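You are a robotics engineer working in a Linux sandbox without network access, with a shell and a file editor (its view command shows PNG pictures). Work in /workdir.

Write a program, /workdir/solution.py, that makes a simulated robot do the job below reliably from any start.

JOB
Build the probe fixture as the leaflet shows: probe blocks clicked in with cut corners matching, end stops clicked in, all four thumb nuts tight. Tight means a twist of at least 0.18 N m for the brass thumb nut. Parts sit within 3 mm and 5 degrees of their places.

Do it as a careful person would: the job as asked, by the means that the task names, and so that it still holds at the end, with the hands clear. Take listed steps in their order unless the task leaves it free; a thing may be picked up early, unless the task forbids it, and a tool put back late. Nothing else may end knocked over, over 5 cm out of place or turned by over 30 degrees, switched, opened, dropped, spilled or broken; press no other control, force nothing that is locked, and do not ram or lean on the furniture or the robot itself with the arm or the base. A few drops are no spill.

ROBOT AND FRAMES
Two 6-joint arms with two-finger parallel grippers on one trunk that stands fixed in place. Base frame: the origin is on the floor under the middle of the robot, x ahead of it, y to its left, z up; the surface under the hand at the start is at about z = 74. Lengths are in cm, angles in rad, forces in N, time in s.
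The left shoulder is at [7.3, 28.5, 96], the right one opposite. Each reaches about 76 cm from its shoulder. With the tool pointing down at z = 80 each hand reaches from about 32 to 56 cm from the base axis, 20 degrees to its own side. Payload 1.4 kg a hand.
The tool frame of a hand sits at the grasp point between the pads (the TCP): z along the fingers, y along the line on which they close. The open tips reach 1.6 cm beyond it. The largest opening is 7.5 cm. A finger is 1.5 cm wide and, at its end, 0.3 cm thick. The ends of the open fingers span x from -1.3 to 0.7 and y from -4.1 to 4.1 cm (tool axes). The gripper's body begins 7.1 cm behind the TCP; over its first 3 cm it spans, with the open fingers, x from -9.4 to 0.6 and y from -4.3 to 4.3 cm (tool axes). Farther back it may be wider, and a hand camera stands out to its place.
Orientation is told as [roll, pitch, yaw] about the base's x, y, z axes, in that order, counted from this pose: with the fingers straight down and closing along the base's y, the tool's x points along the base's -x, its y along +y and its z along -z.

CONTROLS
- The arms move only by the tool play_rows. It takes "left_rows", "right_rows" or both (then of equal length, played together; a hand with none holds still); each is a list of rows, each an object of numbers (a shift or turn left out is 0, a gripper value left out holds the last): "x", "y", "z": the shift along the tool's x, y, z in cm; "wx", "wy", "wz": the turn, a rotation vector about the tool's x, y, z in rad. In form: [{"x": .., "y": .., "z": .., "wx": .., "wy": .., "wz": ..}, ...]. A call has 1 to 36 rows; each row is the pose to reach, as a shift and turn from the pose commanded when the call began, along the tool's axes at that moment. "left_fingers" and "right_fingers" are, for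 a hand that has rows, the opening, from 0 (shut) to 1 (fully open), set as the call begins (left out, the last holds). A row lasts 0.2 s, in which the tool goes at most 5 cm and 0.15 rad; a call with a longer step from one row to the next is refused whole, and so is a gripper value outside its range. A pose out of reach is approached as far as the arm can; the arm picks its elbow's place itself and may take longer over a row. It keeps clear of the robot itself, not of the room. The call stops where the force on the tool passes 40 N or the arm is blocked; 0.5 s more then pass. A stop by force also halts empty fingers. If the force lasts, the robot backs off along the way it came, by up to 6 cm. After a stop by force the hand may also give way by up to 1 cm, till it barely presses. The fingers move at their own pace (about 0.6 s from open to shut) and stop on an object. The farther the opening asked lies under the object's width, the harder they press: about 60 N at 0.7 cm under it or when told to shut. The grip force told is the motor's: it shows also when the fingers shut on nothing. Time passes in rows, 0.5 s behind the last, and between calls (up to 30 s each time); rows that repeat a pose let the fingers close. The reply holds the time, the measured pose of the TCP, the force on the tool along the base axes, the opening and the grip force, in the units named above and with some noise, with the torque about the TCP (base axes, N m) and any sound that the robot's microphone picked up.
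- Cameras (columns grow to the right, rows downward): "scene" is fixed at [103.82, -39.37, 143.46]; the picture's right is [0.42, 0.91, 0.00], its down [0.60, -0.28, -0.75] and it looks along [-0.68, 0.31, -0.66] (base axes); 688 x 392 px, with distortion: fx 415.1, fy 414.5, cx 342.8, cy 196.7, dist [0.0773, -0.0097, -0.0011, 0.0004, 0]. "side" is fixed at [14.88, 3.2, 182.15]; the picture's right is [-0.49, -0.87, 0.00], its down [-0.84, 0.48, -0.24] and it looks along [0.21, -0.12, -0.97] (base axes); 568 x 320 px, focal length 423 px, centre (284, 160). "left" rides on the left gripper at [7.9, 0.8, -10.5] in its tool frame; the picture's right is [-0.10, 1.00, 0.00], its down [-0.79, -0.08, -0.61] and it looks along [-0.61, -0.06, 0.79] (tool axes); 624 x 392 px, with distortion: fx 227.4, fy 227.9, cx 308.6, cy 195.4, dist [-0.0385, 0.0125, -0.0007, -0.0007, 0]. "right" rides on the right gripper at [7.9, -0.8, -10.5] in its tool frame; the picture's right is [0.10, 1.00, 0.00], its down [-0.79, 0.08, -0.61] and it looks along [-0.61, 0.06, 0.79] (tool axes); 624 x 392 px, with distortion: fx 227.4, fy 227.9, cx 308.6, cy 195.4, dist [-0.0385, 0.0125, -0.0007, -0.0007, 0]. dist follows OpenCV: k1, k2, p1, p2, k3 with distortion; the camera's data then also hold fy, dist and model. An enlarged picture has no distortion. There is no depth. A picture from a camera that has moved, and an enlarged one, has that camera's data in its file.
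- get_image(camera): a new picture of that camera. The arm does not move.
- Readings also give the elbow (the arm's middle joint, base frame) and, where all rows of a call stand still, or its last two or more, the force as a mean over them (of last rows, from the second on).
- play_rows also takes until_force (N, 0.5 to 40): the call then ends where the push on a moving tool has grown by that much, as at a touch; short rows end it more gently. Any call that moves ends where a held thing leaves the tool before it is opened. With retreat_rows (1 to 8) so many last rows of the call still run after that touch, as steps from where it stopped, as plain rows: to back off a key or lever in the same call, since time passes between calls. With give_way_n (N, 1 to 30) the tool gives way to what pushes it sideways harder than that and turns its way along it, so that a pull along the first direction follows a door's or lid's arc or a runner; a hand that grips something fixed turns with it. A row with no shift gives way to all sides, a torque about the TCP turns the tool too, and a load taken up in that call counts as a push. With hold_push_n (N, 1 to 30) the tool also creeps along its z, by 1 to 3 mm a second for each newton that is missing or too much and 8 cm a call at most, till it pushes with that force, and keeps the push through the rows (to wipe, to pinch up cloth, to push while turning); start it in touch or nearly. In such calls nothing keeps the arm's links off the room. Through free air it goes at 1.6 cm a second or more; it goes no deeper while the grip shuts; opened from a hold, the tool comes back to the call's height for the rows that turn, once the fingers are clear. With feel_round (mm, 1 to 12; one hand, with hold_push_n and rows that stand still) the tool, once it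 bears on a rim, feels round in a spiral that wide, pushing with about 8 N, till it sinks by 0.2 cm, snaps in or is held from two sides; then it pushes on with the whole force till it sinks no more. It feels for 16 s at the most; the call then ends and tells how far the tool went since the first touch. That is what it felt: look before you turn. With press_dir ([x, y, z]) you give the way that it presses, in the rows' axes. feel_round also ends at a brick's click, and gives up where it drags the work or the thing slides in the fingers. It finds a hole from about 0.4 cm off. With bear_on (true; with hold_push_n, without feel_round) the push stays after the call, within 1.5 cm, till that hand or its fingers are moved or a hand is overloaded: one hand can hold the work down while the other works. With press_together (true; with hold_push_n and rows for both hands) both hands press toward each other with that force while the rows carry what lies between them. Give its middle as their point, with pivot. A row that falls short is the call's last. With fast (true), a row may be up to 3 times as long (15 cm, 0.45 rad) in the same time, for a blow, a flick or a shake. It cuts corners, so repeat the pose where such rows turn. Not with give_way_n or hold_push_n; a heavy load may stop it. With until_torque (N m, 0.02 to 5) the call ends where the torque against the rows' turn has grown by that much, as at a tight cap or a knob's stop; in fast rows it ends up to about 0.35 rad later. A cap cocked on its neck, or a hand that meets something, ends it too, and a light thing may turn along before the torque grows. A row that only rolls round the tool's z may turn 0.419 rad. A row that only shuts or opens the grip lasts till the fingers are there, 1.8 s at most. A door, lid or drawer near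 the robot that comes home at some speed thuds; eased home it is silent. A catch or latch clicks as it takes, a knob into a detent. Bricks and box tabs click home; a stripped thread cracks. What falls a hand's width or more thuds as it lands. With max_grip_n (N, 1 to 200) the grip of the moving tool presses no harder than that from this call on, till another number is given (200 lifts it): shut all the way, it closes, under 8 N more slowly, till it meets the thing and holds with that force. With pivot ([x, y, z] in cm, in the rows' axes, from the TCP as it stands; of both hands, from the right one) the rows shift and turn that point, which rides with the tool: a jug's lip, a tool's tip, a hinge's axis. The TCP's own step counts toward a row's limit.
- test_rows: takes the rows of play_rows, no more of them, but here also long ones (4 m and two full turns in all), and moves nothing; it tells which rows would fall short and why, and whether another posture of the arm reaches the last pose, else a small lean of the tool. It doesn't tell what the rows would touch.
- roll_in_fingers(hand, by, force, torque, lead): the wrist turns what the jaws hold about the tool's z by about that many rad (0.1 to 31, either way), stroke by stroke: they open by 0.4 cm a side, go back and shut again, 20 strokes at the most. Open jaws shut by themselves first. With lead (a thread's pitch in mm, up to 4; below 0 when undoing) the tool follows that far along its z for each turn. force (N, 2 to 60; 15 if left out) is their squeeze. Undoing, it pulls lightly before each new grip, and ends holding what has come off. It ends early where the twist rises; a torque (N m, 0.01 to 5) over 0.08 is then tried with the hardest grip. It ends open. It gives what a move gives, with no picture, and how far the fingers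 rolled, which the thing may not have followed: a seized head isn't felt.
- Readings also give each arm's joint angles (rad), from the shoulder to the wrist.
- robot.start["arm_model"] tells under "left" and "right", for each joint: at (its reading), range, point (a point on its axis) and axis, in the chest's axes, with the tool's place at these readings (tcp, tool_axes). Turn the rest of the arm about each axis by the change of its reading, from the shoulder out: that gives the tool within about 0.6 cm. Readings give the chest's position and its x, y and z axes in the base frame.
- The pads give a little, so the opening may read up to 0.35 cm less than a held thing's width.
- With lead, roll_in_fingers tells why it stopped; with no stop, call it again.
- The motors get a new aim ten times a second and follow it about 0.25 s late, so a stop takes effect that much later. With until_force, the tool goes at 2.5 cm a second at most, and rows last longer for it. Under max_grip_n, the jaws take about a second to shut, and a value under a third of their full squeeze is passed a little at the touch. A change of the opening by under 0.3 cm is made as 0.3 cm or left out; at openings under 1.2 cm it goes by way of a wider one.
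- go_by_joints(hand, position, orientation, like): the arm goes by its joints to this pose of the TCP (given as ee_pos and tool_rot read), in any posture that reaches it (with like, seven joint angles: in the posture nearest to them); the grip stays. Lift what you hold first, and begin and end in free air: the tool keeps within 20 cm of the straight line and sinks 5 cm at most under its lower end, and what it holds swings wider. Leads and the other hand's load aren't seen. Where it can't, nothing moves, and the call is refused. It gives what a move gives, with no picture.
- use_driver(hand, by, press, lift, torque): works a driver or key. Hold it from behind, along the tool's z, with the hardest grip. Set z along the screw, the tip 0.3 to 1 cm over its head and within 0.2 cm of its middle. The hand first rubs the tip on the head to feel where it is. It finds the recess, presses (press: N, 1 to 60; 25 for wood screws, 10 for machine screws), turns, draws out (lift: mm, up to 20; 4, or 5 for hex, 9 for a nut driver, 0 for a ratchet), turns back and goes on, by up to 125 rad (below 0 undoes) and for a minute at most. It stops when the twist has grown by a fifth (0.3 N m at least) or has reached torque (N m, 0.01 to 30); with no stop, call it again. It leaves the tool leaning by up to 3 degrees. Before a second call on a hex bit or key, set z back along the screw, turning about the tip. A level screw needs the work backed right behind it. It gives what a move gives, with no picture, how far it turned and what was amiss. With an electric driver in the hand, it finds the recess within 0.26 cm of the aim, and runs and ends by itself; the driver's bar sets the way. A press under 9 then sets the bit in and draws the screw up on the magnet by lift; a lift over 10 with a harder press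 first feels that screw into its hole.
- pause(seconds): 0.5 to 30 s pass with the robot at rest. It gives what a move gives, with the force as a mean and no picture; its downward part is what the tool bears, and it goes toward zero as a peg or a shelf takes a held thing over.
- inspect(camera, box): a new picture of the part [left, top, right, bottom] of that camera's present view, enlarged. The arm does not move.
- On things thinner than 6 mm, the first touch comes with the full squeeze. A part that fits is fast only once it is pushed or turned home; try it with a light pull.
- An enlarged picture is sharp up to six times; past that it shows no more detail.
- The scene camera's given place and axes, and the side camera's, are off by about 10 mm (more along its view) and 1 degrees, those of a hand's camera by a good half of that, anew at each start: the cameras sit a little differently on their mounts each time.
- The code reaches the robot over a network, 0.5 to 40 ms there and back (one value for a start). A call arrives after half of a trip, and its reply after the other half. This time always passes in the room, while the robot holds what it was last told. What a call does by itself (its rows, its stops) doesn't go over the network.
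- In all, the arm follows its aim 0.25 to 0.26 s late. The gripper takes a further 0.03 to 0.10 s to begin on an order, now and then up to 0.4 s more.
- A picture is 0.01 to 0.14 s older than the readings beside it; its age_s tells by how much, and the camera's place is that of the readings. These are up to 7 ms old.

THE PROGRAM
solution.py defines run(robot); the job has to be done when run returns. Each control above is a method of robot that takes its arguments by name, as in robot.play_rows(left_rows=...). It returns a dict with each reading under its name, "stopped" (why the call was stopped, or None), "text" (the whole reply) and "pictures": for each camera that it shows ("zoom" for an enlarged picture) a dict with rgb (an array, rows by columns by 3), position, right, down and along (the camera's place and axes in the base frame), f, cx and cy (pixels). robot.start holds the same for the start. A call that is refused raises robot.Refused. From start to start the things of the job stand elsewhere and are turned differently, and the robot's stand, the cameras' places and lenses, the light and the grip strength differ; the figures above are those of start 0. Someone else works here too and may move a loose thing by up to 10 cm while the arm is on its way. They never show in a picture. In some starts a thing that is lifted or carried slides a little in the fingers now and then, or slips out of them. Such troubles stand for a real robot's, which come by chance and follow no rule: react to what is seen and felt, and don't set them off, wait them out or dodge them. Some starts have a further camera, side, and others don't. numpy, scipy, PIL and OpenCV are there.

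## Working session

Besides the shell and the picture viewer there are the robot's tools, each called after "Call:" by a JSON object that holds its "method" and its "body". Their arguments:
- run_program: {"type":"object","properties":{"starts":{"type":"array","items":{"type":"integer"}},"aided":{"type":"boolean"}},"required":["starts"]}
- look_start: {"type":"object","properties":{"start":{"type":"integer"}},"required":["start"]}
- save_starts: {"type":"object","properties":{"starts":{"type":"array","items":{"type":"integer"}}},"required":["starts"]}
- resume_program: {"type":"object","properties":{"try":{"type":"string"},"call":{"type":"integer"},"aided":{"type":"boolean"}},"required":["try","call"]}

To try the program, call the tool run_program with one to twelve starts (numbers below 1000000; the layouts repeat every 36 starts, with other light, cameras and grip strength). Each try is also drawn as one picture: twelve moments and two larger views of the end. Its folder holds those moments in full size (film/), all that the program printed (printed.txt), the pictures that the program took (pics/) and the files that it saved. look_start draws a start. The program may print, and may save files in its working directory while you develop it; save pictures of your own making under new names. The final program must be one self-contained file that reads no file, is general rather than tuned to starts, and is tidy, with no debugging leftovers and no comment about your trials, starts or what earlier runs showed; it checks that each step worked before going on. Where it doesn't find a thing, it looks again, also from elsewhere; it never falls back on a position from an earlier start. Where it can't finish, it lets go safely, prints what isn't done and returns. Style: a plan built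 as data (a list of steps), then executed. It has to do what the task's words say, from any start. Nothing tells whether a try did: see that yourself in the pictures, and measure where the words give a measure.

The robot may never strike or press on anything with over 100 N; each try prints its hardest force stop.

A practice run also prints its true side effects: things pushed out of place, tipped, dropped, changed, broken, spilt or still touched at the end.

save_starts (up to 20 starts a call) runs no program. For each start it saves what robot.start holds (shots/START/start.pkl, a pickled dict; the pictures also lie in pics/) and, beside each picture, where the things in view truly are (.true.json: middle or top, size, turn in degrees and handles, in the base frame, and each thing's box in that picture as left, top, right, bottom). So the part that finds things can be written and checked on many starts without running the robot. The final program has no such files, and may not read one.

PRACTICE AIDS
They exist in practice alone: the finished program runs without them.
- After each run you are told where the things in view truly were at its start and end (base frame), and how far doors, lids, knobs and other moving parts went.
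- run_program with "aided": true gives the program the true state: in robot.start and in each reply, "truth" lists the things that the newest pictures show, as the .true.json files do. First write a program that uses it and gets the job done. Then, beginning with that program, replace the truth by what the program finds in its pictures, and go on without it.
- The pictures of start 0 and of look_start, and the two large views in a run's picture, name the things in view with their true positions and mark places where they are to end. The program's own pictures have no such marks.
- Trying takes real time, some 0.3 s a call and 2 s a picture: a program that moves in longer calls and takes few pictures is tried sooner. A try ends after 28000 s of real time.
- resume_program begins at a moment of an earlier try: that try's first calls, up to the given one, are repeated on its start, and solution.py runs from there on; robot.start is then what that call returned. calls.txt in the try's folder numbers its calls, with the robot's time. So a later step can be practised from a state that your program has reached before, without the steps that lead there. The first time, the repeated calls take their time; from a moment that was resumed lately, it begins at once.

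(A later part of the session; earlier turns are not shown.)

View /workdir/tmp/a.png

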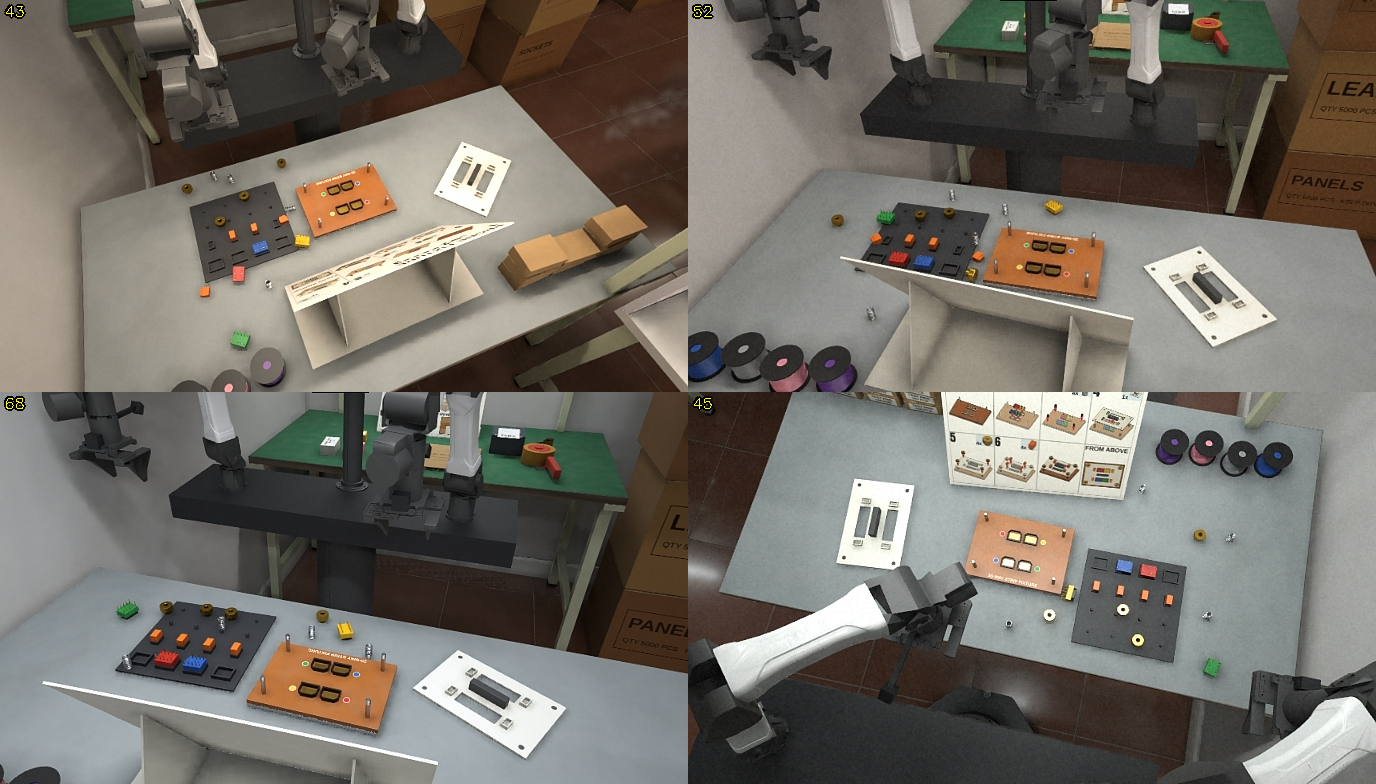

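```bash
cd /workdir && wc -l src/*.py && cat build.sh && cat dryall && cat src/i_grasps.py
```

```text
   177 src/a_geometry.py
    66 src/b_shapes.py
   280 src/c_vision.py
   370 src/d_arm.py
   124 src/e_room.py
   171 src/f_board.py
   332 src/g_parts.py
   333 src/h_cell.py
   235 src/i_grasps.py
   404 src/j_skills.py
    81 src/k_plan.py
  2573 total
#!/bin/bash
# build.sh [experiment files...]
cd /workdir; cat src/[a-z]_*.py "$@" > solution.py; python3 -m py_compile solution.py
#!/bin/bash
cd /workdir; export OMP_NUM_THREADS=1
L=${@:-$(ls runs/03[4-9]*/snap_ex.pkl | sed 's/.*start//;s/\/.*//' | sort -nu)}
echo $L | tr ' ' '\n' | xargs -P2 -I{} sh -c 'python3 dry.py {} > tmp/dry_{}.txt 2>&1'
for s in $L; do cat tmp/dry_$s.txt; done | grep -v '^$' | cut -c1-220


# ---------------------------------------------------------------- planning grasps and regrasps

PITCHES = np.arange(-180, 180, 7.5) * DEG
HOVER = 4.5
WIDE, NARROW = 1.8, 0.7             # how much wider than a part the fingers open


class Holds:
    """The ways to hold a kind of part, by class (closing and pitch) and by the pads' offset."""

    @staticmethod
    @functools.lru_cache(maxsize=None)
    def of(kind):
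        return Holds(kind)

    def __init__(self, kind):
        half = np.ptp(kind.solids[kind.main], axis=0) / 2
        yaws, self.pitches = (a.ravel() for a in np.meshgrid(np.array(kind.closings) * DEG, PITCHES, indexing="ij"))
        R = tool_turn(yaws, self.pitches)
        self.widths = (2 * np.abs(R[:, :, 1]) @ half).round(2)
        offsets = np.array([(x, 0, z) for x in (0, -0.3, 0.3, -0.55, 0.55) for z in (0, -0.3, 0.2, 0.4, 0.6)])
        places = kind.middle + offsets @ np.swapaxes(rot_z(yaws), 1, 2) - (R @ PAD)[:, None]
        self.tools = pose(R[:, None], places)
        grid = np.stack(np.meshgrid(np.linspace(-1, 1, 15) * (not kind.round), 0, np.linspace(-1, 1, 15)), -1).reshape(-1, 3)
        face = (grid @ np.swapaxes(rot_z(yaws), 1, 2) * half)[:, None]
        x, _, z = np.moveaxis(apply(inv(self.tools), face + kind.middle), -1, 0)
        touch = (ramp(z, 1.6, 1.3) * ramp(x, 0.68, 0.35) * ramp(x + 0.5 * (1.6 - z), -0.8, -0.45))[..., None] + 1e-6
        centre = (touch * face).sum(2) / touch.sum(2)
        extent = np.sqrt((touch * (face - centre[:, :, None]) ** 2).sum((2, 3)) / touch.sum((2, 3)))
        self.costs = 2.5 * norm(centre[..., :2]) + 12 * np.maximum(0.42 - extent, 0) + 0.3 * norm(offsets) \
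            + 4 * (self.widths > MAX_OPENING - WIDE)[:, None]
        self.costs[(extent < 0.14) | (touch.max((2, 3)) < 0.6)] = np.inf
        if kind is PLATES:
            self.costs[clearance([], shift(z=-PLATE_TOP) @ self.tools, 2.0) < 0.2] = np.inf


def reach_costs(arm, tools, things, least=0.045):
    """What it costs to have the tool at these poses and above them; infinite if it can't get there."""
    hover = above(tools, HOVER)
    slack = np.minimum(arm.slack(arm.joints(tools)), arm.slack(arm.joints(hover)))
    lean = np.arccos(np.clip(-tools[..., 2, 2], -1, 1))
    good = np.asarray((slack > least) & (lean < 1.25))
    costs = np.where(good, 2.5 * ramp(slack, 0.25, 0.04) ** 2 + 1.5 * lean ** 2, np.inf)
    costs[good] += squeeze_costs(clearance(things, hover[good], 3.5, cap=1.5), 0.1, 1.5)
    return costs


def squeeze_costs(gaps, least, ample):
    return np.where(gaps > least, 5 * ramp(gaps, ample, least) ** 2, np.inf)


def room_costs(things, tools, width, tight=np.inf):
    """What it costs that the fingers at these poses have little room to open; and how far they may open.

    `tight` is the cost of having no room to open at all.
    """
    gaps = np.minimum.accumulate([clearance(things, tools, width + more, cap=0.5) for more in (-0.2, NARROW, WIDE)])
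    costs = squeeze_costs(gaps, -0.05, 0.45) + [[tight], [0.8], [0]]
    return costs.min(0), width + np.where(costs[2] <= costs[1], WIDE, NARROW)


def rest_costs(arm, tools, things):
    """What it costs to let go of a part, or to take it, in the open with the tool at these poses."""
    costs = reach_costs(arm, tools, things)
    good = np.isfinite(costs)
    costs[good] += squeeze_costs(clearance(things, tools[good], 4.5, cap=1.0, table=False), 0.2, 1.0)
    return costs


def hold_costs(arm, kind, poses, things, sweep=0, tight=np.inf):
    """For each hold, at the best of these poses of the part: its cost, that pose's index, the opening.

    With a sweep, the arm has to reach so many further poses in a row as well.
    """
    holds = Holds.of(kind)
    nominal = poses[:, None] @ holds.tools[:, 0]
    good, reach = (np.abs(nominal[..., 2, 1]) < 0.6) & (nominal[..., 2, 2] < -0.3), np.full(nominal.shape[:2], np.inf)
    good[good] = clearance([], nominal[good], 2.0) > -0.9
    reach[good] = reach_costs(arm, nominal[good], things)
    reach = np.max([np.roll(reach, k, 0) for k in range(sweep + 1)], 0)
    costs = reach[:, :, None] + np.where(np.isfinite(holds.costs), 0, np.inf)
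    openings = np.zeros(costs.shape)
    for width in np.unique(holds.widths):
        index = np.nonzero(np.isfinite(costs) & (holds.widths == width)[:, None])
        room, openings[index] = room_costs(things, poses[index[0]] @ holds.tools[index[1:]], width, tight)
        costs[index] += room
    best = costs.argmin(0)
    return costs.min(0), best, np.take_along_axis(openings, best[None], 0)[0]


def rested(kind, R, spot):
    """Poses of a part that is turned by R and touches the table, with its middle over the spots."""
    low = (kind.corners @ np.swapaxes(R, -1, -2))[..., 2].min(-1)
    return pose(R, np.asarray(spot) - (R @ kind.middle) * [1, 1, 0] - low[..., None] * UP)


@dataclass
class Move:
    """One pick and put.  `hold` is the tool's pose in the part's frame; without `rest` the part goes to its place."""
    cost: float
    arm: Arm
    start: np.ndarray
    hold: np.ndarray
    width: float
    opening: float
    rest: np.ndarray = None
    askew: bool = False     # whether the fingers merely nip the part, wherever they can


class Rests:
    """The ways to rest a part on the table, by side, spot and yaw, and the cost that is still to come from each.

    A part may be let go tipped by a few steps of pitch, from where it falls onto its side.
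    """

    TIPS = np.array([0, -1, 1, -2, 2, -3, 3])

    def __init__(self, arms, kind, spots, things, finish):
        self.kind, self.spots, holds = kind, spots, Holds.of(kind)
        self.sides = np.array([np.eye(3), rot_y(math.pi / 2), rot_y(-math.pi / 2)] + [rot_y(math.pi)] * (kind in (NUTS, STOPS))
                              + [rot_x(k * math.pi / 2) for k in (1, -1) if not kind.round])
        self.poses = rested(kind, (np.array(ALL_ROUND) @ self.sides[:, None])[:, None], spots[:, None]).reshape(len(self.sides), -1, 4, 4)
        level = np.abs((self.poses[:, :1] @ holds.tools[:, 0])[..., 2, 1:2]) < 0.1
        table = np.where(level, squeeze_costs(clearance([], self.poses[:, :1, None] @ holds.tools, 2.0, cap=0.5), 0.05, 0.45), np.inf)
        self.reach = np.full((len(arms), *self.poses.shape[:2], len(holds.tools)), np.inf)
        for (a, arm), (side, classes) in itertools.product(enumerate(arms), enumerate(np.isfinite(table + holds.costs).any(-1))):
            self.reach[a, side][:, classes] = rest_costs(arm, self.poses[side][:, None] @ holds.tools[classes, 0], things)
        taking = self.reach.copy()
        for side in np.flatnonzero(np.abs(self.sides[:, 2, 2]) > 0.5) if kind.round else ():
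            taking[:, side] = self.reach[:, side].reshape(len(arms), len(spots), len(ALL_ROUND), -1).min(2).repeat(len(ALL_ROUND), 1)
        tips, onward = self.TIPS[:5 if kind in (SPRINGS, STOPS) else 7], finish
        for _ in range(4):
            self.value = (taking + (table + holds.costs + onward[:, None]).min(-1)[:, :, None]).min((0, 3)) + 3
            putting = (self.reach + self.value[:, :, None]).min(2)[..., None] + table
            self.costs = np.array([putting[:, :, self.tipped(np.arange(len(holds.tools)), tip)] + 0.45 * tip ** 2 for tip in tips])
            onward = np.minimum(finish, self.costs.min((0, 2)))

    @staticmethod
    def tipped(c, tip):
        return c - c % len(PITCHES) + (c + tip) % len(PITCHES)

    def best_for(self, a, c, k):
        """The pose in which arm a best lets go of the part that it has in the hold of class c and offset k."""
        tools = Holds.of(self.kind).tools[:, k, :3, :3]
        tip, side = np.unravel_index(np.argmin(self.costs[:, a, :, c, k]), (len(self.costs), len(self.sides)))
        landing = self.tipped(c, self.TIPS[tip])
        node = np.argmin(self.reach[a, side, :, landing] + self.value[side])
        return rested(self.kind, self.poses[side, node, :3, :3] @ tools[landing] @ tools[c].T, self.spots[node // len(ALL_ROUND)])

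    def as_it_lies(self, T):
        """Rests for a part that keeps the attitude that it has at T, and the cost still to come from each."""
        turns = self.kind.copies(T)[:, None, :3, :3] @ np.swapaxes(self.sides, 1, 2)
        copy, side = np.unravel_index(turns[..., 2, 2].argmax(), turns.shape[:2])
        R = np.array(ALL_ROUND) @ rot_z(-yaw_of(turns[copy, side])) @ T[:3, :3]
        return rested(self.kind, R, self.spots[:, None]).reshape(-1, 4, 4), self.value[side]


def nips(part, count=2500):
    """Tool poses that nip a part without regard to its faces; the widths nipped and spanned, and how poor each nip is."""
    rng, kind = np.random.default_rng(0), part.kind
    R = tool_turn(rng.uniform(-math.pi, math.pi, count), rng.uniform(-0.9, 0.7, count), rng.uniform(-0.9, 0.9, count))
    tools = pose(R, part.middle + rng.normal(0.35 * UP, 0.25, (count, 3)) - R @ PAD)
    points = apply(inv(tools) @ part.T, kind.points)
    x, y, z = np.moveaxis(points, -1, 0)
    between = (z < 1.5) & (x < 0.6) & (x + 1.6 - z > -0.7)
    ends = [np.where(between, side * y, -9) for side in (1, -1)]
    weights = np.array([np.exp((end - end.max(1, keepdims=True)) / 0.05) for end in ends])[..., None]
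    high, low = (weights * points).sum(2) / weights.sum(2)
    centre, tools = (high + low) / 2, tools @ pose(p=(high + low) / 2 * [0, 1, 0])
    across = np.abs(R[:, :, 1] @ part.T[:3, :3])
    aligned = np.maximum(norm(across[:, :2]), across[:, 2] * (kind is NUTS)) if kind.round else across.max(1)
    costs = 12 * (norm((high - low)[:, ::2]) / (high - low)[:, 1].clip(0.1)) ** 2 + 12 * (1 - aligned) \
        + 3 * ramp(between.mean(1), 0.55, 0.15) + 2 * norm((apply(inv(tools), part.middle[None])[:, 0] - centre)[:, ::2]) ** 2
    on_pins = (weights[..., 0] * (kind.points[:, 2] > kind.solids[kind.main][:, 2].max() + 0.01)).max((0, 2)) > 0.01
    spans = 2 * np.where(z < 2.0, np.abs(y - centre[:, 1:2]), 0).max(1)
    return tools, (high - low)[:, 1], np.ceil(spans / 0.3) * 0.3, np.where(on_pins | (between.mean(1) < 0.15), np.inf, costs)


def plan_nip(arms, part, things, rests, shun):
    """The best way to merely nip a part that is hard to get at, and to take it into the open."""
    tools, widths, spans, poorness = nips(part)
    poses, values = rests.as_it_lies(part.T)
    moves = [Move(np.inf, arms[0], part.T, tools[0], 0, 0)]
    for arm in arms:
        costs, openings = poorness + reach_costs(arm, tools, things) + shun(arm, tools), spans.copy()
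        for span in np.unique(spans):
            good = np.isfinite(costs) & (spans == span)
            room, openings[good] = room_costs(things, tools[good], span)
            costs[good] += room
        for k in np.argsort(costs)[:min(5, np.isfinite(costs).sum())]:
            hold = inv(part.T) @ tools[k]
            total = costs[k] + values + rest_costs(arm, poses @ hold, things) + 8 * ramp(clearance([], poses @ hold, spans[k]), 0.1, -0.6)
            moves.append(Move(total.min() + 2, arm, part.T, hold, widths[k], openings[k], poses[total.argmin()], True))
    return min(moves, key=lambda move: move.cost)


def plan_move(arms, part, goals, sweep, things, spots, shun):
    """The first move of the cheapest way to get a part to one of the goal poses, resting it on the table if need be."""
    kind, holds = part.kind, Holds.of(part.kind)
    copies, others = kind.copies(part.T), [thing for thing in things if thing is not part]
    now, which, openings = (np.array(a) for a in zip(*[hold_costs(arm, kind, copies, others) for arm in arms]))
    now = now + holds.costs + np.array([shun(arm, copies[i] @ holds.tools) for arm, i in zip(arms, which)])
    finish = np.array([hold_costs(arm, kind, goals, others, sweep, 2.0 if kind in BLOCKS else np.inf)[0] for arm in arms]) \
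        + 1.5 * holds.pitches[:, None] ** 2

    def move(costs):
        index = np.unravel_index(np.argmin(costs), costs.shape)
        return Move(costs[index], arms[index[0]], copies[which[index]], holds.tools[index[1:]], holds.widths[index[1]],
                    openings[index]), index

    best = move(now + finish)[0]
    if best.cost < 7 or not len(spots) or not np.isfinite(finish).any():
        return best
    rests = Rests(arms, kind, spots, others, finish)
    detour, index = move(now + rests.costs.min((0, 2)))
    if detour.cost < best.cost:
        best = replace(detour, rest=rests.best_for(*index))
    return best if best.cost < 11 else min(best, plan_nip(arms, part, others, rests, shun), key=lambda move: move.cost)


def plan_press(arms, part, things):
    """The grasp of a part that stands in its place in which an arm gives way the least under a push."""
    holds, copies, moves = Holds.of(part.kind), part.kind.copies(part.T), []
    for arm in arms:
        costs, which, openings = hold_costs(arm, part.kind, copies, things)
        give = np.abs(arm.lead_for(arm.joints(copies[which] @ holds.tools), 30 * UP, part.middle)).max(-1)
        costs = np.nan_to_num(costs + holds.costs + 60 * give, nan=np.inf, posinf=np.inf)
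        index = np.unravel_index(costs.argmin(), costs.shape)
        moves.append(Move(costs[index], arm, copies[which[index]], holds.tools[index], holds.widths[index[0]], openings[index]))
    move = min(moves, key=lambda move: move.cost)
    if not np.isfinite(move.cost):
        raise Trouble(f"the {part.name} can't be reached for pressing")
    return move
```

```bash
cd /workdir && cat dry.py && cat tmp/t.py && ls exp && cat exp/full.py exp/stop.py
```

```text
"""dry run of the whole plan with ideal arms: python3 dry.py [-v] starts..."""
exec(open('/workdir/lib.py').read())
import time,traceback
VERB='-v' in sys.argv
EV=[]
def log(*a):
    if VERB:print('   ',*a)
    if a[0] in('pick','TROUBLE','no grasp','goal','run down','arc'):EV.append(a)
class Rob:
    class Refused(Exception):pass
def _follow(s,postures,speed=1.0,push=0.0,opening=None,**o):
    if (s.slack(np.array(postures))<0).any():raise Trouble('the way is out of reach')
    if 'until_torque' in o:return 'torque'
    s.q=np.array(postures[-1])
    if opening is not None:s.width=opening
def _step(s,T,point=PAD):
    q=s.joints(T)
    if s.slack(q)<0:raise Trouble('the way is out of reach')
    s.q=q;return np.zeros(3)
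W=[2.5]
def _grip(s,opening,rows=1,**o):s.width=opening if opening else W[0]
Arm.follow=_follow;Arm.step_to=_step;Arm.grip=_grip;Arm.relax=lambda s:setattr(s,'aim',s.read);Arm.push=lambda s,f:None
Cell.sight=lambda s,a:setattr(a.held,'T',a.tool@a.hand) if a.held else None
Cell.see=lambda s,*a,**k:True
def _examine(s,part):
    if part.kind is not PLATES and not part.sure:s.look_from(part.middle,part,(0.7,0.95),lambda w:0*w[:,0])
    part.sure=part.keyed=True
Cell.examine=_examine
Cell.search=lambda s,*a:None
def check_hold(cell,arm):
    arm.held.T=arm.tool@arm.hand;return True
_grasp=grasp
def grasp(cell,part,move):
    W[0]=move.width;return _grasp(cell,part,move)
def enter(cell,arm,goal,mouth):
    touch_down(cell,arm,goal,mouth,np.zeros(2),1);arm.step_to(goal@inv(arm.hand));return True
def press(arm):arm.latched=True
def holds_fast(arm):return True
_rd=run_down
def run_down(*a):
    W[0]=2.56;return _rd(*a)
def snapdir(s):return [d for d in sorted(glob.glob(f'/workdir/runs/03[4-9]_start{s}')) if os.path.exists(d+'/snap_ex.pkl')][-1]
def load(s):
    c=restore(snapdir(s)+'/snap_ex.pkl',Rob())
    for a in c.arms:a.correction=np.eye(4);a.reply={a.name+'_gripper_force':0}
    return c
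def dry(s):
    c=load(s);t0=time.process_time();out=[]
    for k,st in enumerate(PLAN):
        del EV[:]
        if VERB:print(k,st.task)
        tr=carry_out(c,st)
        picks=[e for e in EV if e[0]=='pick'];costs=[float(e[3].split()[1])*(-1 if e[-1] else 1) for e in picks];trs=[str(e[3]) for e in EV if e[0]=='TROUBLE']
        gs=[e[1] for e in EV if e[0]=='goal']
        if tr or trs or len(picks)>1 or max(costs+gs+[0])>7:
            out.append(f"  {k} {st.kind.name.split()[-1 if st.kind not in BLOCKS else 0]} {'FAIL' if tr else ''} {costs} {[float(g) for g in gs if g>3] or ''} {sorted(set(trs)) or ''} {[e[2].round(1).tolist() for e in EV if e[0]=='no grasp'][:1] or ''}")
        if tr:
            for a in c.arms:
                if a.held:a.held.T=shift(0,100,0);a.held=None
            goal=c.named(st.carrier).T@shift(*st.place)
            cand=[p for p in c.parts(st.kind) if not p.fixed]
            if cand:p=max(cand,key=lambda p:p.failures);p.T=goal;p.fixed=True
            for a in c.arms:
                c.out=[];a.q=a.joints(a.model.mount @ pose(tool_turn(-a.side * 0.45, 0.2), (28, -a.side * 12, 100 - a.root[2, 3])))
    print(f'{s} (L{s%36}) cpu {time.process_time()-t0:.0f}');print('\n'.join(out),flush=True)
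if __name__=='__main__' and 'dry.py' in sys.argv[0]:
    ATTEMPTS=2
    for s in [int(a) for a in sys.argv[1:] if a[0]!='-']:
        try:dry(s)
        except Exception:print(s,traceback.format_exc()[-700:])
exec(open('/workdir/dry.py').read())
def upto(s,k):
    c=load(s)
    for st in PLAN[:k]:
        goal=c.named(st.carrier).T@shift(*st.place)
        p=min([p for p in c.parts(st.kind) if not p.fixed],key=lambda p:(p.T[2,2]<0.9,norm(p.middle)));p.T=goal;p.fixed=True
    return c
def case(s,k,mid):
    c=upto(s,k);st=PLAN[k];kind=st.kind
    part=min(c.parts(kind),key=lambda p:norm(p.middle-mid))
    goal=c.named(st.carrier).T@shift(*st.place)
    H=Holds.of(kind)
    print('==',s,kind.name,part.middle,part.T[2,:3],yaw_of(part.T)/DEG)
    for arm in c.arms:
        now=hold_costs(arm,kind,kind.copies(part.T),c.others(part))[0]+H.costs
        fin=hold_costs(arm,kind,kind.copies(goal)[:24],c.others(part))[0]
        reach=np.isfinite(reach_costs(arm,kind.copies(part.T)[:,None]@H.tools[:,0],[])).any(0)
        f=lambda m:' '.join(f'{kind.closings[i//48]}/{round(H.pitches[i]/DEG)}:{m[i].min():.1f}' for i in np.flatnonzero(np.isfinite(m).any(1)))
        print(arm.name,'dist',norm((part.middle-arm.model.mount[:3,3])[:2]).round(1),'reach',reach.sum(),'now',f(now),'\n     finish',f(fin+H.costs))
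    return c,part
if __name__=='__main__':
    case(45,8,[0,35,1])
    case(61,3,[6,-30,2])
    case(49,3,[6,-30,2])
    case(55,7,[0.8,-14,1])
    case(44,7,[-14.6,-38,1])
    case(43,16,[11.7,-39,1])
calib.py
common.py
dev.py
dev2.py
full.py
geo.py
grip.py
hand.py
k1.py
lab.py
meas.py
meas2.py
p2.py
p3.py
prec.py
res.py
stop.py
surv.py
tail.py
x1.py
x2.py
x3.py
x4.py
x5.py
x6.py

_run0 = run
def run(robot):
    robot = dev(robot)
    try: _run0(robot)
    except SystemExit0: pass
    except Exception: print(traceback.format_exc()[-1200:]); log(traceback.format_exc())
STOP_AT = 13
ATTEMPTS = 5
PLAN = PLAN[:9] + PLAN[13:] + PLAN[9:13]
```

```bash
cd /workdir && cat src/j_skills.py src/k_plan.py
```

```text
# ---------------------------------------------------------------- taking, carrying and fitting parts

PECKS = 0.13 * np.array([(0, 0), (0, 0), (1, 0), (-1, 0), (0, 1), (0, -1), (1.3, 1.3), (-1.3, -1.3), (1.3, -1.3), (-1.3, 1.3),
                         (2.3, 0), (-2.3, 0), (0, 2.3), (0, -2.3)])
THREAD_PITCH, THREAD_LENGTH = 0.125, 0.8
TIGHT_TWIST = 0.28      # N m, with a margin over what the job asks for


def squeezed(kind, hand):
    """A part's pose in the tool's frame once the pads have lined it up."""
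    middle, across = apply(hand, kind.middle), hand[1, :3]
    face = unit(across * [1, 1, 0]) if kind.round and abs(across[2]) < 0.7 else np.round(across / np.abs(across).max() * 0.5001)
    R = turn_between(hand[:3, :3] @ face, [0, 1, 0]) @ hand[:3, :3]
    return pose(R, middle * [1, 0, 1] - R @ kind.middle)


def check_hold(cell, arm):
    """Makes sure that the arm still has its part, and sees if it has slid.  False if the picture leaves a doubt."""
    part, kind = arm.held, arm.held.kind
    part.T = arm.tool @ arm.hand
    if arm.width < 0.5:
        arm.held = None
        cell.lose(part)
    middle, pic = part.middle, None
    if kind is not PLATES:
        pic = arm.look_at(middle)
        if arm.grip_view and displacement(arm.grip_view, pic, [apply(arm.grip_view.T @ inv(pic.T), solid) for solid in part.placed()]) < 0.08:
            return True
    R = np.kron(np.eye(2), arm.hand[:3, :3])
    seen = cell.see(arm, part, R.T @ np.diag(1 / np.square([0.3, 0.03, 0.3, 0.005, 0.03, 0.005])) @ R, 0.8, pic)
    if norm(part.middle - middle) >= kind.blur:
        log("SLID", six(inv(arm.tool) @ part.T @ inv(arm.hand)) * [10, 10, 10, 57, 57, 57])
        arm.hand, pic = inv(arm.tool) @ part.T, pic and arm.look_at(part.middle)
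    part.T, arm.grip_view = arm.tool @ arm.hand, pic
    return seen


def grasp(cell, part, move):
    """Closes the fingers on a part."""
    arm, kind = move.arm, part.kind
    log("pick", part.name, arm.name, f"cost {move.cost:.1f} open {move.opening:.1f} lean {math.degrees(math.acos(-(move.start @ move.hold)[2, 2])):.0f}", "rest", None if move.rest is None else six(move.rest), "askew" * move.askew)
    cell.mishaps.append((arm, move.start @ move.hold))
    cell.go(arm, above(move.start @ move.hold, HOVER), move.opening)
    cell.sight(arm)
    part.T, part.sure = move.start, False
    if not cell.see(arm, part, prior_of(part.T, 0.5, 0.12, 0.01, 0.04), 1.2):
        if kind is PLATES:
            cell.lose(part)
        raise Trouble(f"the {part.name} doesn't lie as it did")
    if norm(part.middle - apply(move.start, kind.middle)) > 1.2:
        raise Trouble(f"the {part.name} has been moved")
    T = part.T @ move.hold
    arm.follow(arm.line(above(T, 3.0)), 0.6)
    for height in (2.0, 1.0, 0.0, 0.0, 0.0):
        miss = arm.step_to(above(T, height))
        if not height and (norm(miss * [1, 1, 0.6]) < 0.12 or miss[2] > 0.7):
            break
    log("down", miss * 10)
    if norm(miss) > 0.5:
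        raise Trouble(f"the fingers didn't get down round the {part.name}")
    hand = inv(arm.tool) @ part.T
    arm.grip(0, max_grip_n=15 if move.askew else kind.grip)
    log("gripped", arm.width, move.width, arm.miss(T) * 10)
    if not (arm.width > 0.8 if move.askew else -0.3 < arm.width - move.width < 0.25):
        arm.grip(move.opening)
        raise Trouble(f"the fingers didn't close on the {part.name} properly")
    hand[:3, 3] = (hand[:3, 3] + (inv(arm.tool) @ part.T)[:3, 3]) / 2
    arm.held, arm.hand, arm.grip_view = part, hand if move.askew else squeezed(kind, hand), None
    cell.forget_views()
    cell.hints = [part.middle]


def pick(cell, part, move):
    grasp(cell, part, move)
    move.arm.rise(HOVER, 0.4)
    if not move.askew and not check_hold(cell, move.arm):
        raise Trouble(f"the {part.name} doesn't sit in the fingers as it should")
    cell.mishaps.pop()


def let_go(arm, room):
    """Opens the fingers by so much and lifts the hand clear."""
    arm.held.T, arm.held = arm.tool @ arm.hand, None
    arm.grip(arm.width + room)
    arm.rise(HOVER + 0.5, 0.5)


def put_down(cell, arm, rest):
    """Rests the part on the table."""
    part, kind = arm.held, arm.held.kind
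    cell.go(arm, above(rest @ inv(arm.hand), HOVER))
    cell.sight(arm)
    if arm.width < 0.5:
        check_hold(cell, arm)
    arm.follow(arm.line(shift(z=-0.25) @ rest @ inv(arm.hand)), 0.35)
    arm.push(0.5)
    let_go(arm, WIDE)
    settled = levelled(rest, resting_side(rest)[0])
    part.T, part.sure = rested(kind, settled[:3, :3], part.middle * [1, 1, 0]), False


def set_aside(cell, arm):
    """Rests the part wherever and however that is easiest."""
    kind = arm.held.kind
    sides = [np.eye(3)] + [R(k * math.pi / 2) for R in (rot_x, rot_y) for k in (1, -1) if kind is not PLATES]
    turns = np.array(ALL_ROUND) @ np.array(sides + [(arm.tool @ arm.hand)[:3, :3]])[:, None]
    rests = rested(kind, turns[:, None], cell.free_spots(arm.held)[:, None])
    tools = rests @ inv(arm.hand)
    costs = rest_costs(arm, tools, cell.others(arm.held)) + 20 * ramp(clearance([], tools, 2.0), 0.2, -1.0) + 2 * (np.arange(len(turns)) > 0)[:, None, None]
    if not np.isfinite(costs).any():
        raise Trouble(f"there is no place to put the {kind.name} down")
    put_down(cell, arm, rests[np.unravel_index(costs.argmin(), costs.shape)])


def fetch(cell, kind, goal, sweep):
    """Brings a loose part of a kind into a hand, held so that it can go to the goal.  Returns the arm."""
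    def shun(arm, tools):
        blind = cell.trunk.hides(part.middle, (shift(z=HOVER) @ tools @ arm.model.eye)[..., :3, 3], 0.8)
        return 6 * blind + sum(3 * bump(tools[..., :3, 3], T[:3, 3], 1.5)
                               * ramp(np.einsum("...ij,ij", tools[..., :3, :3], T[:3, :3]), 2.6, 3)
                               for who, T in cell.mishaps if who is arm)

    def turn(part):
        away = norm((part.middle - goal[:3, 3])[:2])
        return away > 3, part.failures, not part.sure, away

    for part in sorted(cell.loose(kind), key=turn):
        part.failures += 1
        for _ in range(7):
            cell.examine(part)
            move = plan_move(cell.arms, part, kind.copies(goal)[:24], sweep, cell.things,
                             [] if kind is PLATES else cell.free_spots(part), shun)
            if not np.isfinite(move.cost):
                log("no grasp", part.name, part.middle)
                break
            pick(cell, part, move)
            if move.rest is None:
                return move.arm
            put_down(cell, move.arm, move.rest)
    raise Trouble(f"no way was found to take a {kind.name} to its place")


def choose_goal(cell, arm, goal):
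    """The best of the poses that leave the held part as it is at the goal, and the room to open the fingers there."""
    kind = arm.held.kind
    goals = kind.copies(goal)
    tools = goals @ inv(arm.hand)
    gaps = np.array([clearance(cell.others(arm.held), tools, round(arm.width + more, 1), cap=0.4) for more in (0.0, NARROW, WIDE)])
    costs = reach_costs(arm, tools, cell.others(arm.held), 0.015) + 10 * ramp(gaps[1], 0.4, -0.6) + 0.2 * np.nan_to_num(np.abs(arm.joints(tools) - arm.q).max(-1))
    best = costs.argmin()
    log("goal", round(costs[best], 1), gaps[:, best], f"lean {math.degrees(math.acos(-tools[best, 2, 2])):.0f} slack {arm.slack(arm.joints(tools[best])):.2f}")
    if not np.isfinite(costs[best]) or gaps[0, best] < -0.25:
        raise Trouble(f"the {kind.name} can't be fitted the way it is held")
    return goals[best], WIDE if gaps[2, best] > 0.3 else NARROW if gaps[1, best] > 0.05 else 0.45


def offset(arm, goal):
    """The held part's shift from the goal."""
    return (arm.tool @ arm.hand)[:3, 3] - goal[:3, 3]


def touch_down(cell, arm, goal, mouth, nudge, force):
    """Lines the held part up just over the mouth of its place, so high above the goal, and lowers it onto that."""
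    def over(height):
        return shift(*nudge, mouth + height) @ goal @ inv(arm.hand)

    arm.follow(arm.line(over(1.6)), 0.5)
    arm.relax()
    arm.step_to(over(1.0), arm.hand[:3, 3])
    cell.sight(arm)
    check_hold(cell, arm)
    for _ in range(3):
        if norm(arm.step_to(over(0.45), arm.hand[:3, 3])[:2]) < 0.12:
            break
    log("above", six(inv(goal) @ arm.tool @ arm.hand)[3:] * 57, offset(arm, goal) * 10)
    arm.step_to(over(-0.35), arm.hand[:3, 3])
    arm.push(force)
    log("touched", nudge * 10, offset(arm, goal) * 10)


def carry(cell, arm, goal, mouth):
    """Takes the held part to high over the goal and looks at both."""
    cell.go(arm, shift(z=max(HOVER, mouth + 1.8)) @ goal @ inv(arm.hand))
    cell.sight(arm)
    if not check_hold(cell, arm):
        raise Trouble(f"the {arm.held.name} doesn't sit in the fingers as it should")


def enter(cell, arm, goal, mouth):
    """Feeds the held part into the mouth of its socket, trying all round.  Returns whether it went in."""
    for nudge in PECKS:
        touch_down(cell, arm, goal, mouth, nudge, 3.5)
        if mouth - 0.2 < offset(arm, goal)[2] < mouth:
            arm.push(8)
            arm.push(3.5)
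            log("shoved", offset(arm, goal) * 10)
        if arm.latched or offset(arm, goal)[2] < mouth - 0.22:
            return True
        arm.push(0)
    return False


def feed(arm, goal, nudge):
    """Lowers the held part in short steps, so that it presses little, as far as it goes.  Returns its height then."""
    before, height = np.inf, offset(arm, goal)[2]
    while height > 0.15 and before - height > 0.2:
        arm.step_to(shift(*nudge, max(height - 0.8, -0.15)) @ goal @ inv(arm.hand), arm.hand[:3, 3])
        before, height = height, offset(arm, goal)[2]
        log("lowered", offset(arm, goal) * 10)
    return height


def holds_fast(arm):
    """Whether what the fingers hold resists a light pull."""
    start = arm.tool
    arm.rise(0.9, 0.3)
    risen = arm.tool[2, 3] - start[2, 3]
    log("pull", round(risen, 2))
    if risen < 0.4:
        arm.push(0)
    return risen < 0.4


def confirm(cell, arm, part, goal, upward, needed=1):
    """Takes a part that has been let go as fitted once so many looks, each from another side, show it at the goal."""
    point, ways = apply(goal, part.kind.middle), []
    while needed:
        if len(ways) == 4:
            part.sure = False
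            raise Trouble(f"the {part.name} doesn't sit in its place")
        part.T = goal
        if ways:
            arm = cell.look_from(point, part, (0.55, 0.95), lambda way: 3 * np.min([norm(way - w) for w in ways], 0).clip(0, 0.7))
        else:
            cell.sight(arm)
        ways.append(unit(arm.camera[:3, 3] - point))
        found = cell.see(arm, part, prior_of(goal, 0.3, 0.25, 0.03, 0.05), 0.6)
        away = part.T[:3, 3] - goal[:3, 3]
        needed -= bool(found and norm(away[:2]) < 0.4 and abs(away[2]) < upward and tilt_of(inv(goal) @ part.T) < 5 * DEG)
    part.fixed, cell.hints = True, []


def press(arm):
    """Pushes the held part down harder and harder till it clicks; if no click is heard, feels whether it sits fast."""
    for force in (7, 12, 17, 21, 25, 29, 32, 35):
        if arm.latched or arm.push(force):
            break
        log("press", force, arm.tool[:3, 3], arm.force)
    for force in (min(arm.pushing, 6), 1.5, 0.5):
        arm.push(force)
    arm.latched = arm.latched or holds_fast(arm)


def click_in(cell, kind, goal):
    """Sets a block or an end stop into its socket and presses it home."""
    arm = fetch(cell, kind, goal, 0)
    part, mouth = arm.held, 0.6
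    goal, room = choose_goal(cell, arm, goal)
    carry(cell, arm, goal, mouth)
    arm.latched = False
    if not enter(cell, arm, goal, mouth):
        part.refusals += 1
        part.keyed = part.refusals % 2 == 0     # its cut corners are looked at again; the next time it is just turned round
        if part.keyed:
            arm.hand, arm.grip_view = arm.hand @ pose(rot_z(math.pi)), None
        raise Trouble(f"the {kind.name} doesn't go into its socket")
    for tries_left in (2, 1, 0):
        press(arm)
        if not arm.latched:
            arm.follow(arm.line(goal @ inv(arm.hand)), 0.25)
        let_go(arm, room)
        if arm.latched:
            break
        if not tries_left:
            raise Trouble(f"the {kind.name} didn't click in")
        part.T = shift(z=0.15) @ goal
        move = plan_press(cell.arms, part, cell.others(part))
        arm, room = move.arm, move.opening - move.width
        arm.latched = False
        grasp(cell, part, move)
    confirm(cell, arm, part, goal, 0.35)
    part.T, part.marks = goal, [(BLOCK[1], kind.colour, {})] * (kind in BLOCKS)


def slip_over(cell, kind, goal):
    """Lowers a spring over its post, or the plate over all four."""
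    fall = 1.5 * (kind is SPRINGS)      # a spring slides down the last of its post by itself
    arm = fetch(cell, kind, shift(z=fall) @ goal, 0)
    goal, room = choose_goal(cell, arm, shift(z=fall) @ goal)
    part, mouth = arm.held, POST_TOP - goal[2, 3]
    carry(cell, arm, goal, mouth)
    for nudge in PECKS:
        touch_down(cell, arm, goal, mouth, nudge, 1.0 + kind.weight)
        if feed(arm, goal, nudge) < max(mouth - 1.2, 0.35):
            break
        arm.push(0)
    else:
        raise Trouble(f"the {kind.name} doesn't go over the posts")
    arm.push(kind.weight)
    let_go(arm, room)
    if kind is SPRINGS:
        confirm(cell, arm, part, shift(z=-fall) @ goal, 0.5, 2)
        part.T = shift(z=-fall) @ goal
    else:
        confirm(cell, arm, part, goal, 0.3)


def widest_arc(cell, arm, nut, holds, place):
    """The hold that lets the arm turn a nut the farthest in one stroke, and the nut's poses along that stroke."""
    poses = pose(rot_z(-np.arange(48) * 7.5 * DEG), place)
    tools = poses @ holds[:, None]
    good = (arm.slack(arm.joints(tools)) > 0.08) & (arm.slack(arm.joints(shift(z=HOVER) @ tools)) > 0.02)
    if good.any():
        good[good] = clearance(cell.others(nut), tools[good], 3.8, cap=0.5) > 0.3
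    runs = np.cumprod([np.roll(good, -k, 1) for k in range(36)], 0).sum(0)
    worth = runs * (1 - 0.8 * np.arccos(np.clip(-tools[..., 2, 2], -1, 1)) ** 2)
    k, first = np.unravel_index(worth.argmax(), worth.shape)
    return holds[k], poses[(first + np.arange(runs[k, first])) % len(poses)]


def progress(arm, way):
    """The index of the posture of a way that the arm is nearest to."""
    return int(norm(way - arm.q).argmin())


def on_post(nut, goal):
    return norm((nut.T - goal)[:2, 3]) < 0.5 and nut.T[2, 2] > 0.98 and goal[2, 3] - 0.5 < nut.T[2, 3] < POST_TOP + 0.4


def start_nut(cell, goal):
    """Sets a nut on its post and turns it till the thread has caught.  Returns the nut."""
    arm = fetch(cell, NUTS, goal, 5)
    nut, mouth = arm.held, THREAD_LENGTH + 0.1
    poses = shift(z=-THREAD_LENGTH) @ widest_arc(cell, arm, nut, inv(arm.hand)[None], goal[:3, 3] + THREAD_LENGTH * UP)[1]
    log("arc", len(poses))
    if len(poses) < 5:
        raise Trouble("the nut can't be turned the way it is held")
    poses = poses[max(len(poses) - 20, 0) // 2:][:20]
    carry(cell, arm, poses[0], mouth)
    for nudge in PECKS:
        touch_down(cell, arm, poses[0], mouth, nudge, 2.5)
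        height = offset(arm, goal)[2]
        arm.follow(arm.joints(shift(z=height) @ poses @ inv(arm.hand)), push=2.5)
        log("first stroke", offset(arm, goal) * 10)
        arm.push(0)
        if holds_fast(arm):
            let_go(arm, NARROW + 0.5)
            nut.T, nut.sure = shift(z=THREAD_LENGTH - 0.05) @ goal, True
            return nut
        arm.follow(arm.joints(shift(z=mouth + 0.8) @ poses[::-1] @ inv(arm.hand)))
    raise Trouble("the nut doesn't catch on its thread")


def run_down(cell, nut, goal):
    """Turns a nut that sits on its thread, stroke by stroke, till the twist shows that it is tight."""
    holds = Holds.of(NUTS)
    holds = holds.tools[np.abs(holds.pitches) < 50 * DEG, 0]
    options = [(arm, *widest_arc(cell, arm, nut, holds, goal[:3, 3])) for arm in cell.arms]
    arm, hold, poses = max(options, key=lambda option: len(option[2]) * (1.4 if option[0] in cell.out else 1))
    if len(poses) < 6:
        raise Trouble("the nut can't be reached for turning")
    log("run down", arm.name, len(poses), f"lean {math.degrees(math.acos(-hold[2, 2])):.0f}")
    opening, advance = 3.8, THREAD_PITCH * (len(poses) - 1) / len(PITCHES)
    cell.go(arm, shift(z=HOVER) @ poses[0] @ hold, opening)
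    cell.sight(arm)
    if not cell.see(arm, nut, prior_of(nut.T, 0.1, 0.3, 0.03, 0.01), 0.6) or not on_post(nut, goal):
        nut.sure = False
        raise Trouble("the nut is not on its post")
    height, stops = np.clip(nut.T[2, 3] - goal[2, 3], 0, THREAD_LENGTH), 0
    arm.follow(arm.line(shift(z=height) @ poses[0] @ hold), 0.5)
    for _ in range(int((height + 0.35) / advance) + 4):
        start, way = shift(z=height) @ poses[0] @ hold, arm.joints(shift(z=height) @ poses @ hold)
        if progress(arm, way):
            arm.follow(way[progress(arm, way)::-1], 2.0, fast=True)
        arm.relax()
        for _ in range(2):
            if norm(arm.miss(start) * [1, 1, 0.5]) > 0.12:
                arm.step_to(start)
        arm.grip(0, max_grip_n=NUTS.grip)
        if arm.width < 2.0:
            nut.sure = False
            raise Trouble("the nut is not on its post")
        arm.push(0)
        stopped = arm.follow(way, until_torque=TIGHT_TWIST)
        log("stroke", round(height, 2), stopped and stopped[:50], progress(arm, way), arm.miss(shift(z=height) @ poses[progress(arm, way)] @ hold) * 10)
        stops = stops + 1 if stopped and "torque" in stopped else 0
        arm.grip(opening)
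        if stops > 1 and progress(arm, way) < 6:
            arm.rise(HOVER)
            confirm(cell, arm, nut, goal, 0.4)
            return
        height = max(height - advance * progress(arm, way) / (len(way) - 1), 0)
    raise Trouble("the nut doesn't get tight")


def screw_on(cell, kind, goal):
    """Starts a nut on its post, unless one is there already, and tightens it."""
    for nut in [nut for nut in cell.parts(kind) if on_post(nut, goal)]:
        cell.examine(nut)
    nut = next((nut for nut in cell.parts(kind) if on_post(nut, goal)), None) or start_nut(cell, goal)
    run_down(cell, nut, goal)
    nut.T = goal


# ---------------------------------------------------------------- the plan

@dataclass
class Step:
    task: str
    skill: callable
    kind: Kind
    carrier: str        # the thing that takes the part
    place: tuple        # the part's place on it


SIDES = {(True, True): "far left", (True, False): "far right", (False, True): "near left", (False, False): "near right"}


def corner(at):
    return SIDES[at[0] > 0, at[1] > 0]


PLAN = ([Step(f"click in the {kind.name}", click_in, kind, "base", (*at, BOARD_TOP + 0.1)) for kind, at in zip(BLOCKS, SOCKETS)]
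        + [Step(f"put a spring on the {corner(at)} post", slip_over, SPRINGS, "base", (*at, BOARD_TOP)) for at in POSTS]
        + [Step("lay the floating plate on the springs", slip_over, PLATES, "base", (0, 0, BOARD_TOP + 2.6))]
        + [Step(f"tighten a thumb nut on the {corner(at)} post", screw_on, NUTS, "base", (*at, BOARD_TOP + 2.6 + PLATE_TOP))
           for at in POSTS]
        + [Step(f"click in end stop {k + 1}", click_in, STOPS, PLATES.name, (*at, PLATE_TOP + 0.1)) for k, at in enumerate(POCKETS)])
ATTEMPTS = 8


def clear_hands(cell):
    """Lifts the working hand away and puts down what it holds."""
    for arm in list(cell.out):
        arm.push(0)
        if not arm.held and arm.reply[arm.name + "_gripper_force"] > 3:
            arm.grip(arm.width + NARROW)
        arm.rise(max(POST_TOP + 2 - arm.tool[2, 3], 1.5), 0.5)
        if arm.held:
            set_aside(cell, arm)


def carry_out(cell, step):
    """Tries a step till it has worked.  Returns what stood in its way if it never did."""
    trouble = None
    for _ in range(ATTEMPTS):
        try:
            if trouble:
                clear_hands(cell)
            step.skill(cell, step.kind, cell.named(step.carrier).T @ shift(*step.place))
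            return None
        except (Trouble, cell.arms[0].robot.Refused) as error:
            log("TROUBLE", step.task, "-", error)
            trouble = error
    return trouble


def withdraw(cell):
    """Leaves both hands empty and clear of the work."""
    for action in (lambda: clear_hands(cell), lambda: [cell.park(arm) for arm in list(cell.out)]):
        try:
            action()
        except (Trouble, cell.arms[0].robot.Refused) as error:
            print("While withdrawing:", error)


def run(robot):
    cell, left = Cell(robot), list(PLAN)
    try:
        cell.survey()
        checkpoint(cell, 0)
        while left:
            trouble = carry_out(cell, left[0])
            if trouble:
                raise trouble
            log("DONE", left[0].task)
            left.pop(0)
            checkpoint(cell, len(PLAN) - len(left))
    except (Trouble, robot.Refused) as error:
        print(f"Gave up: {error}. Not done: " + "; ".join(step.task for step in left) + ".")
    else:
        print("The probe fixture is built.")
    withdraw(cell)
```

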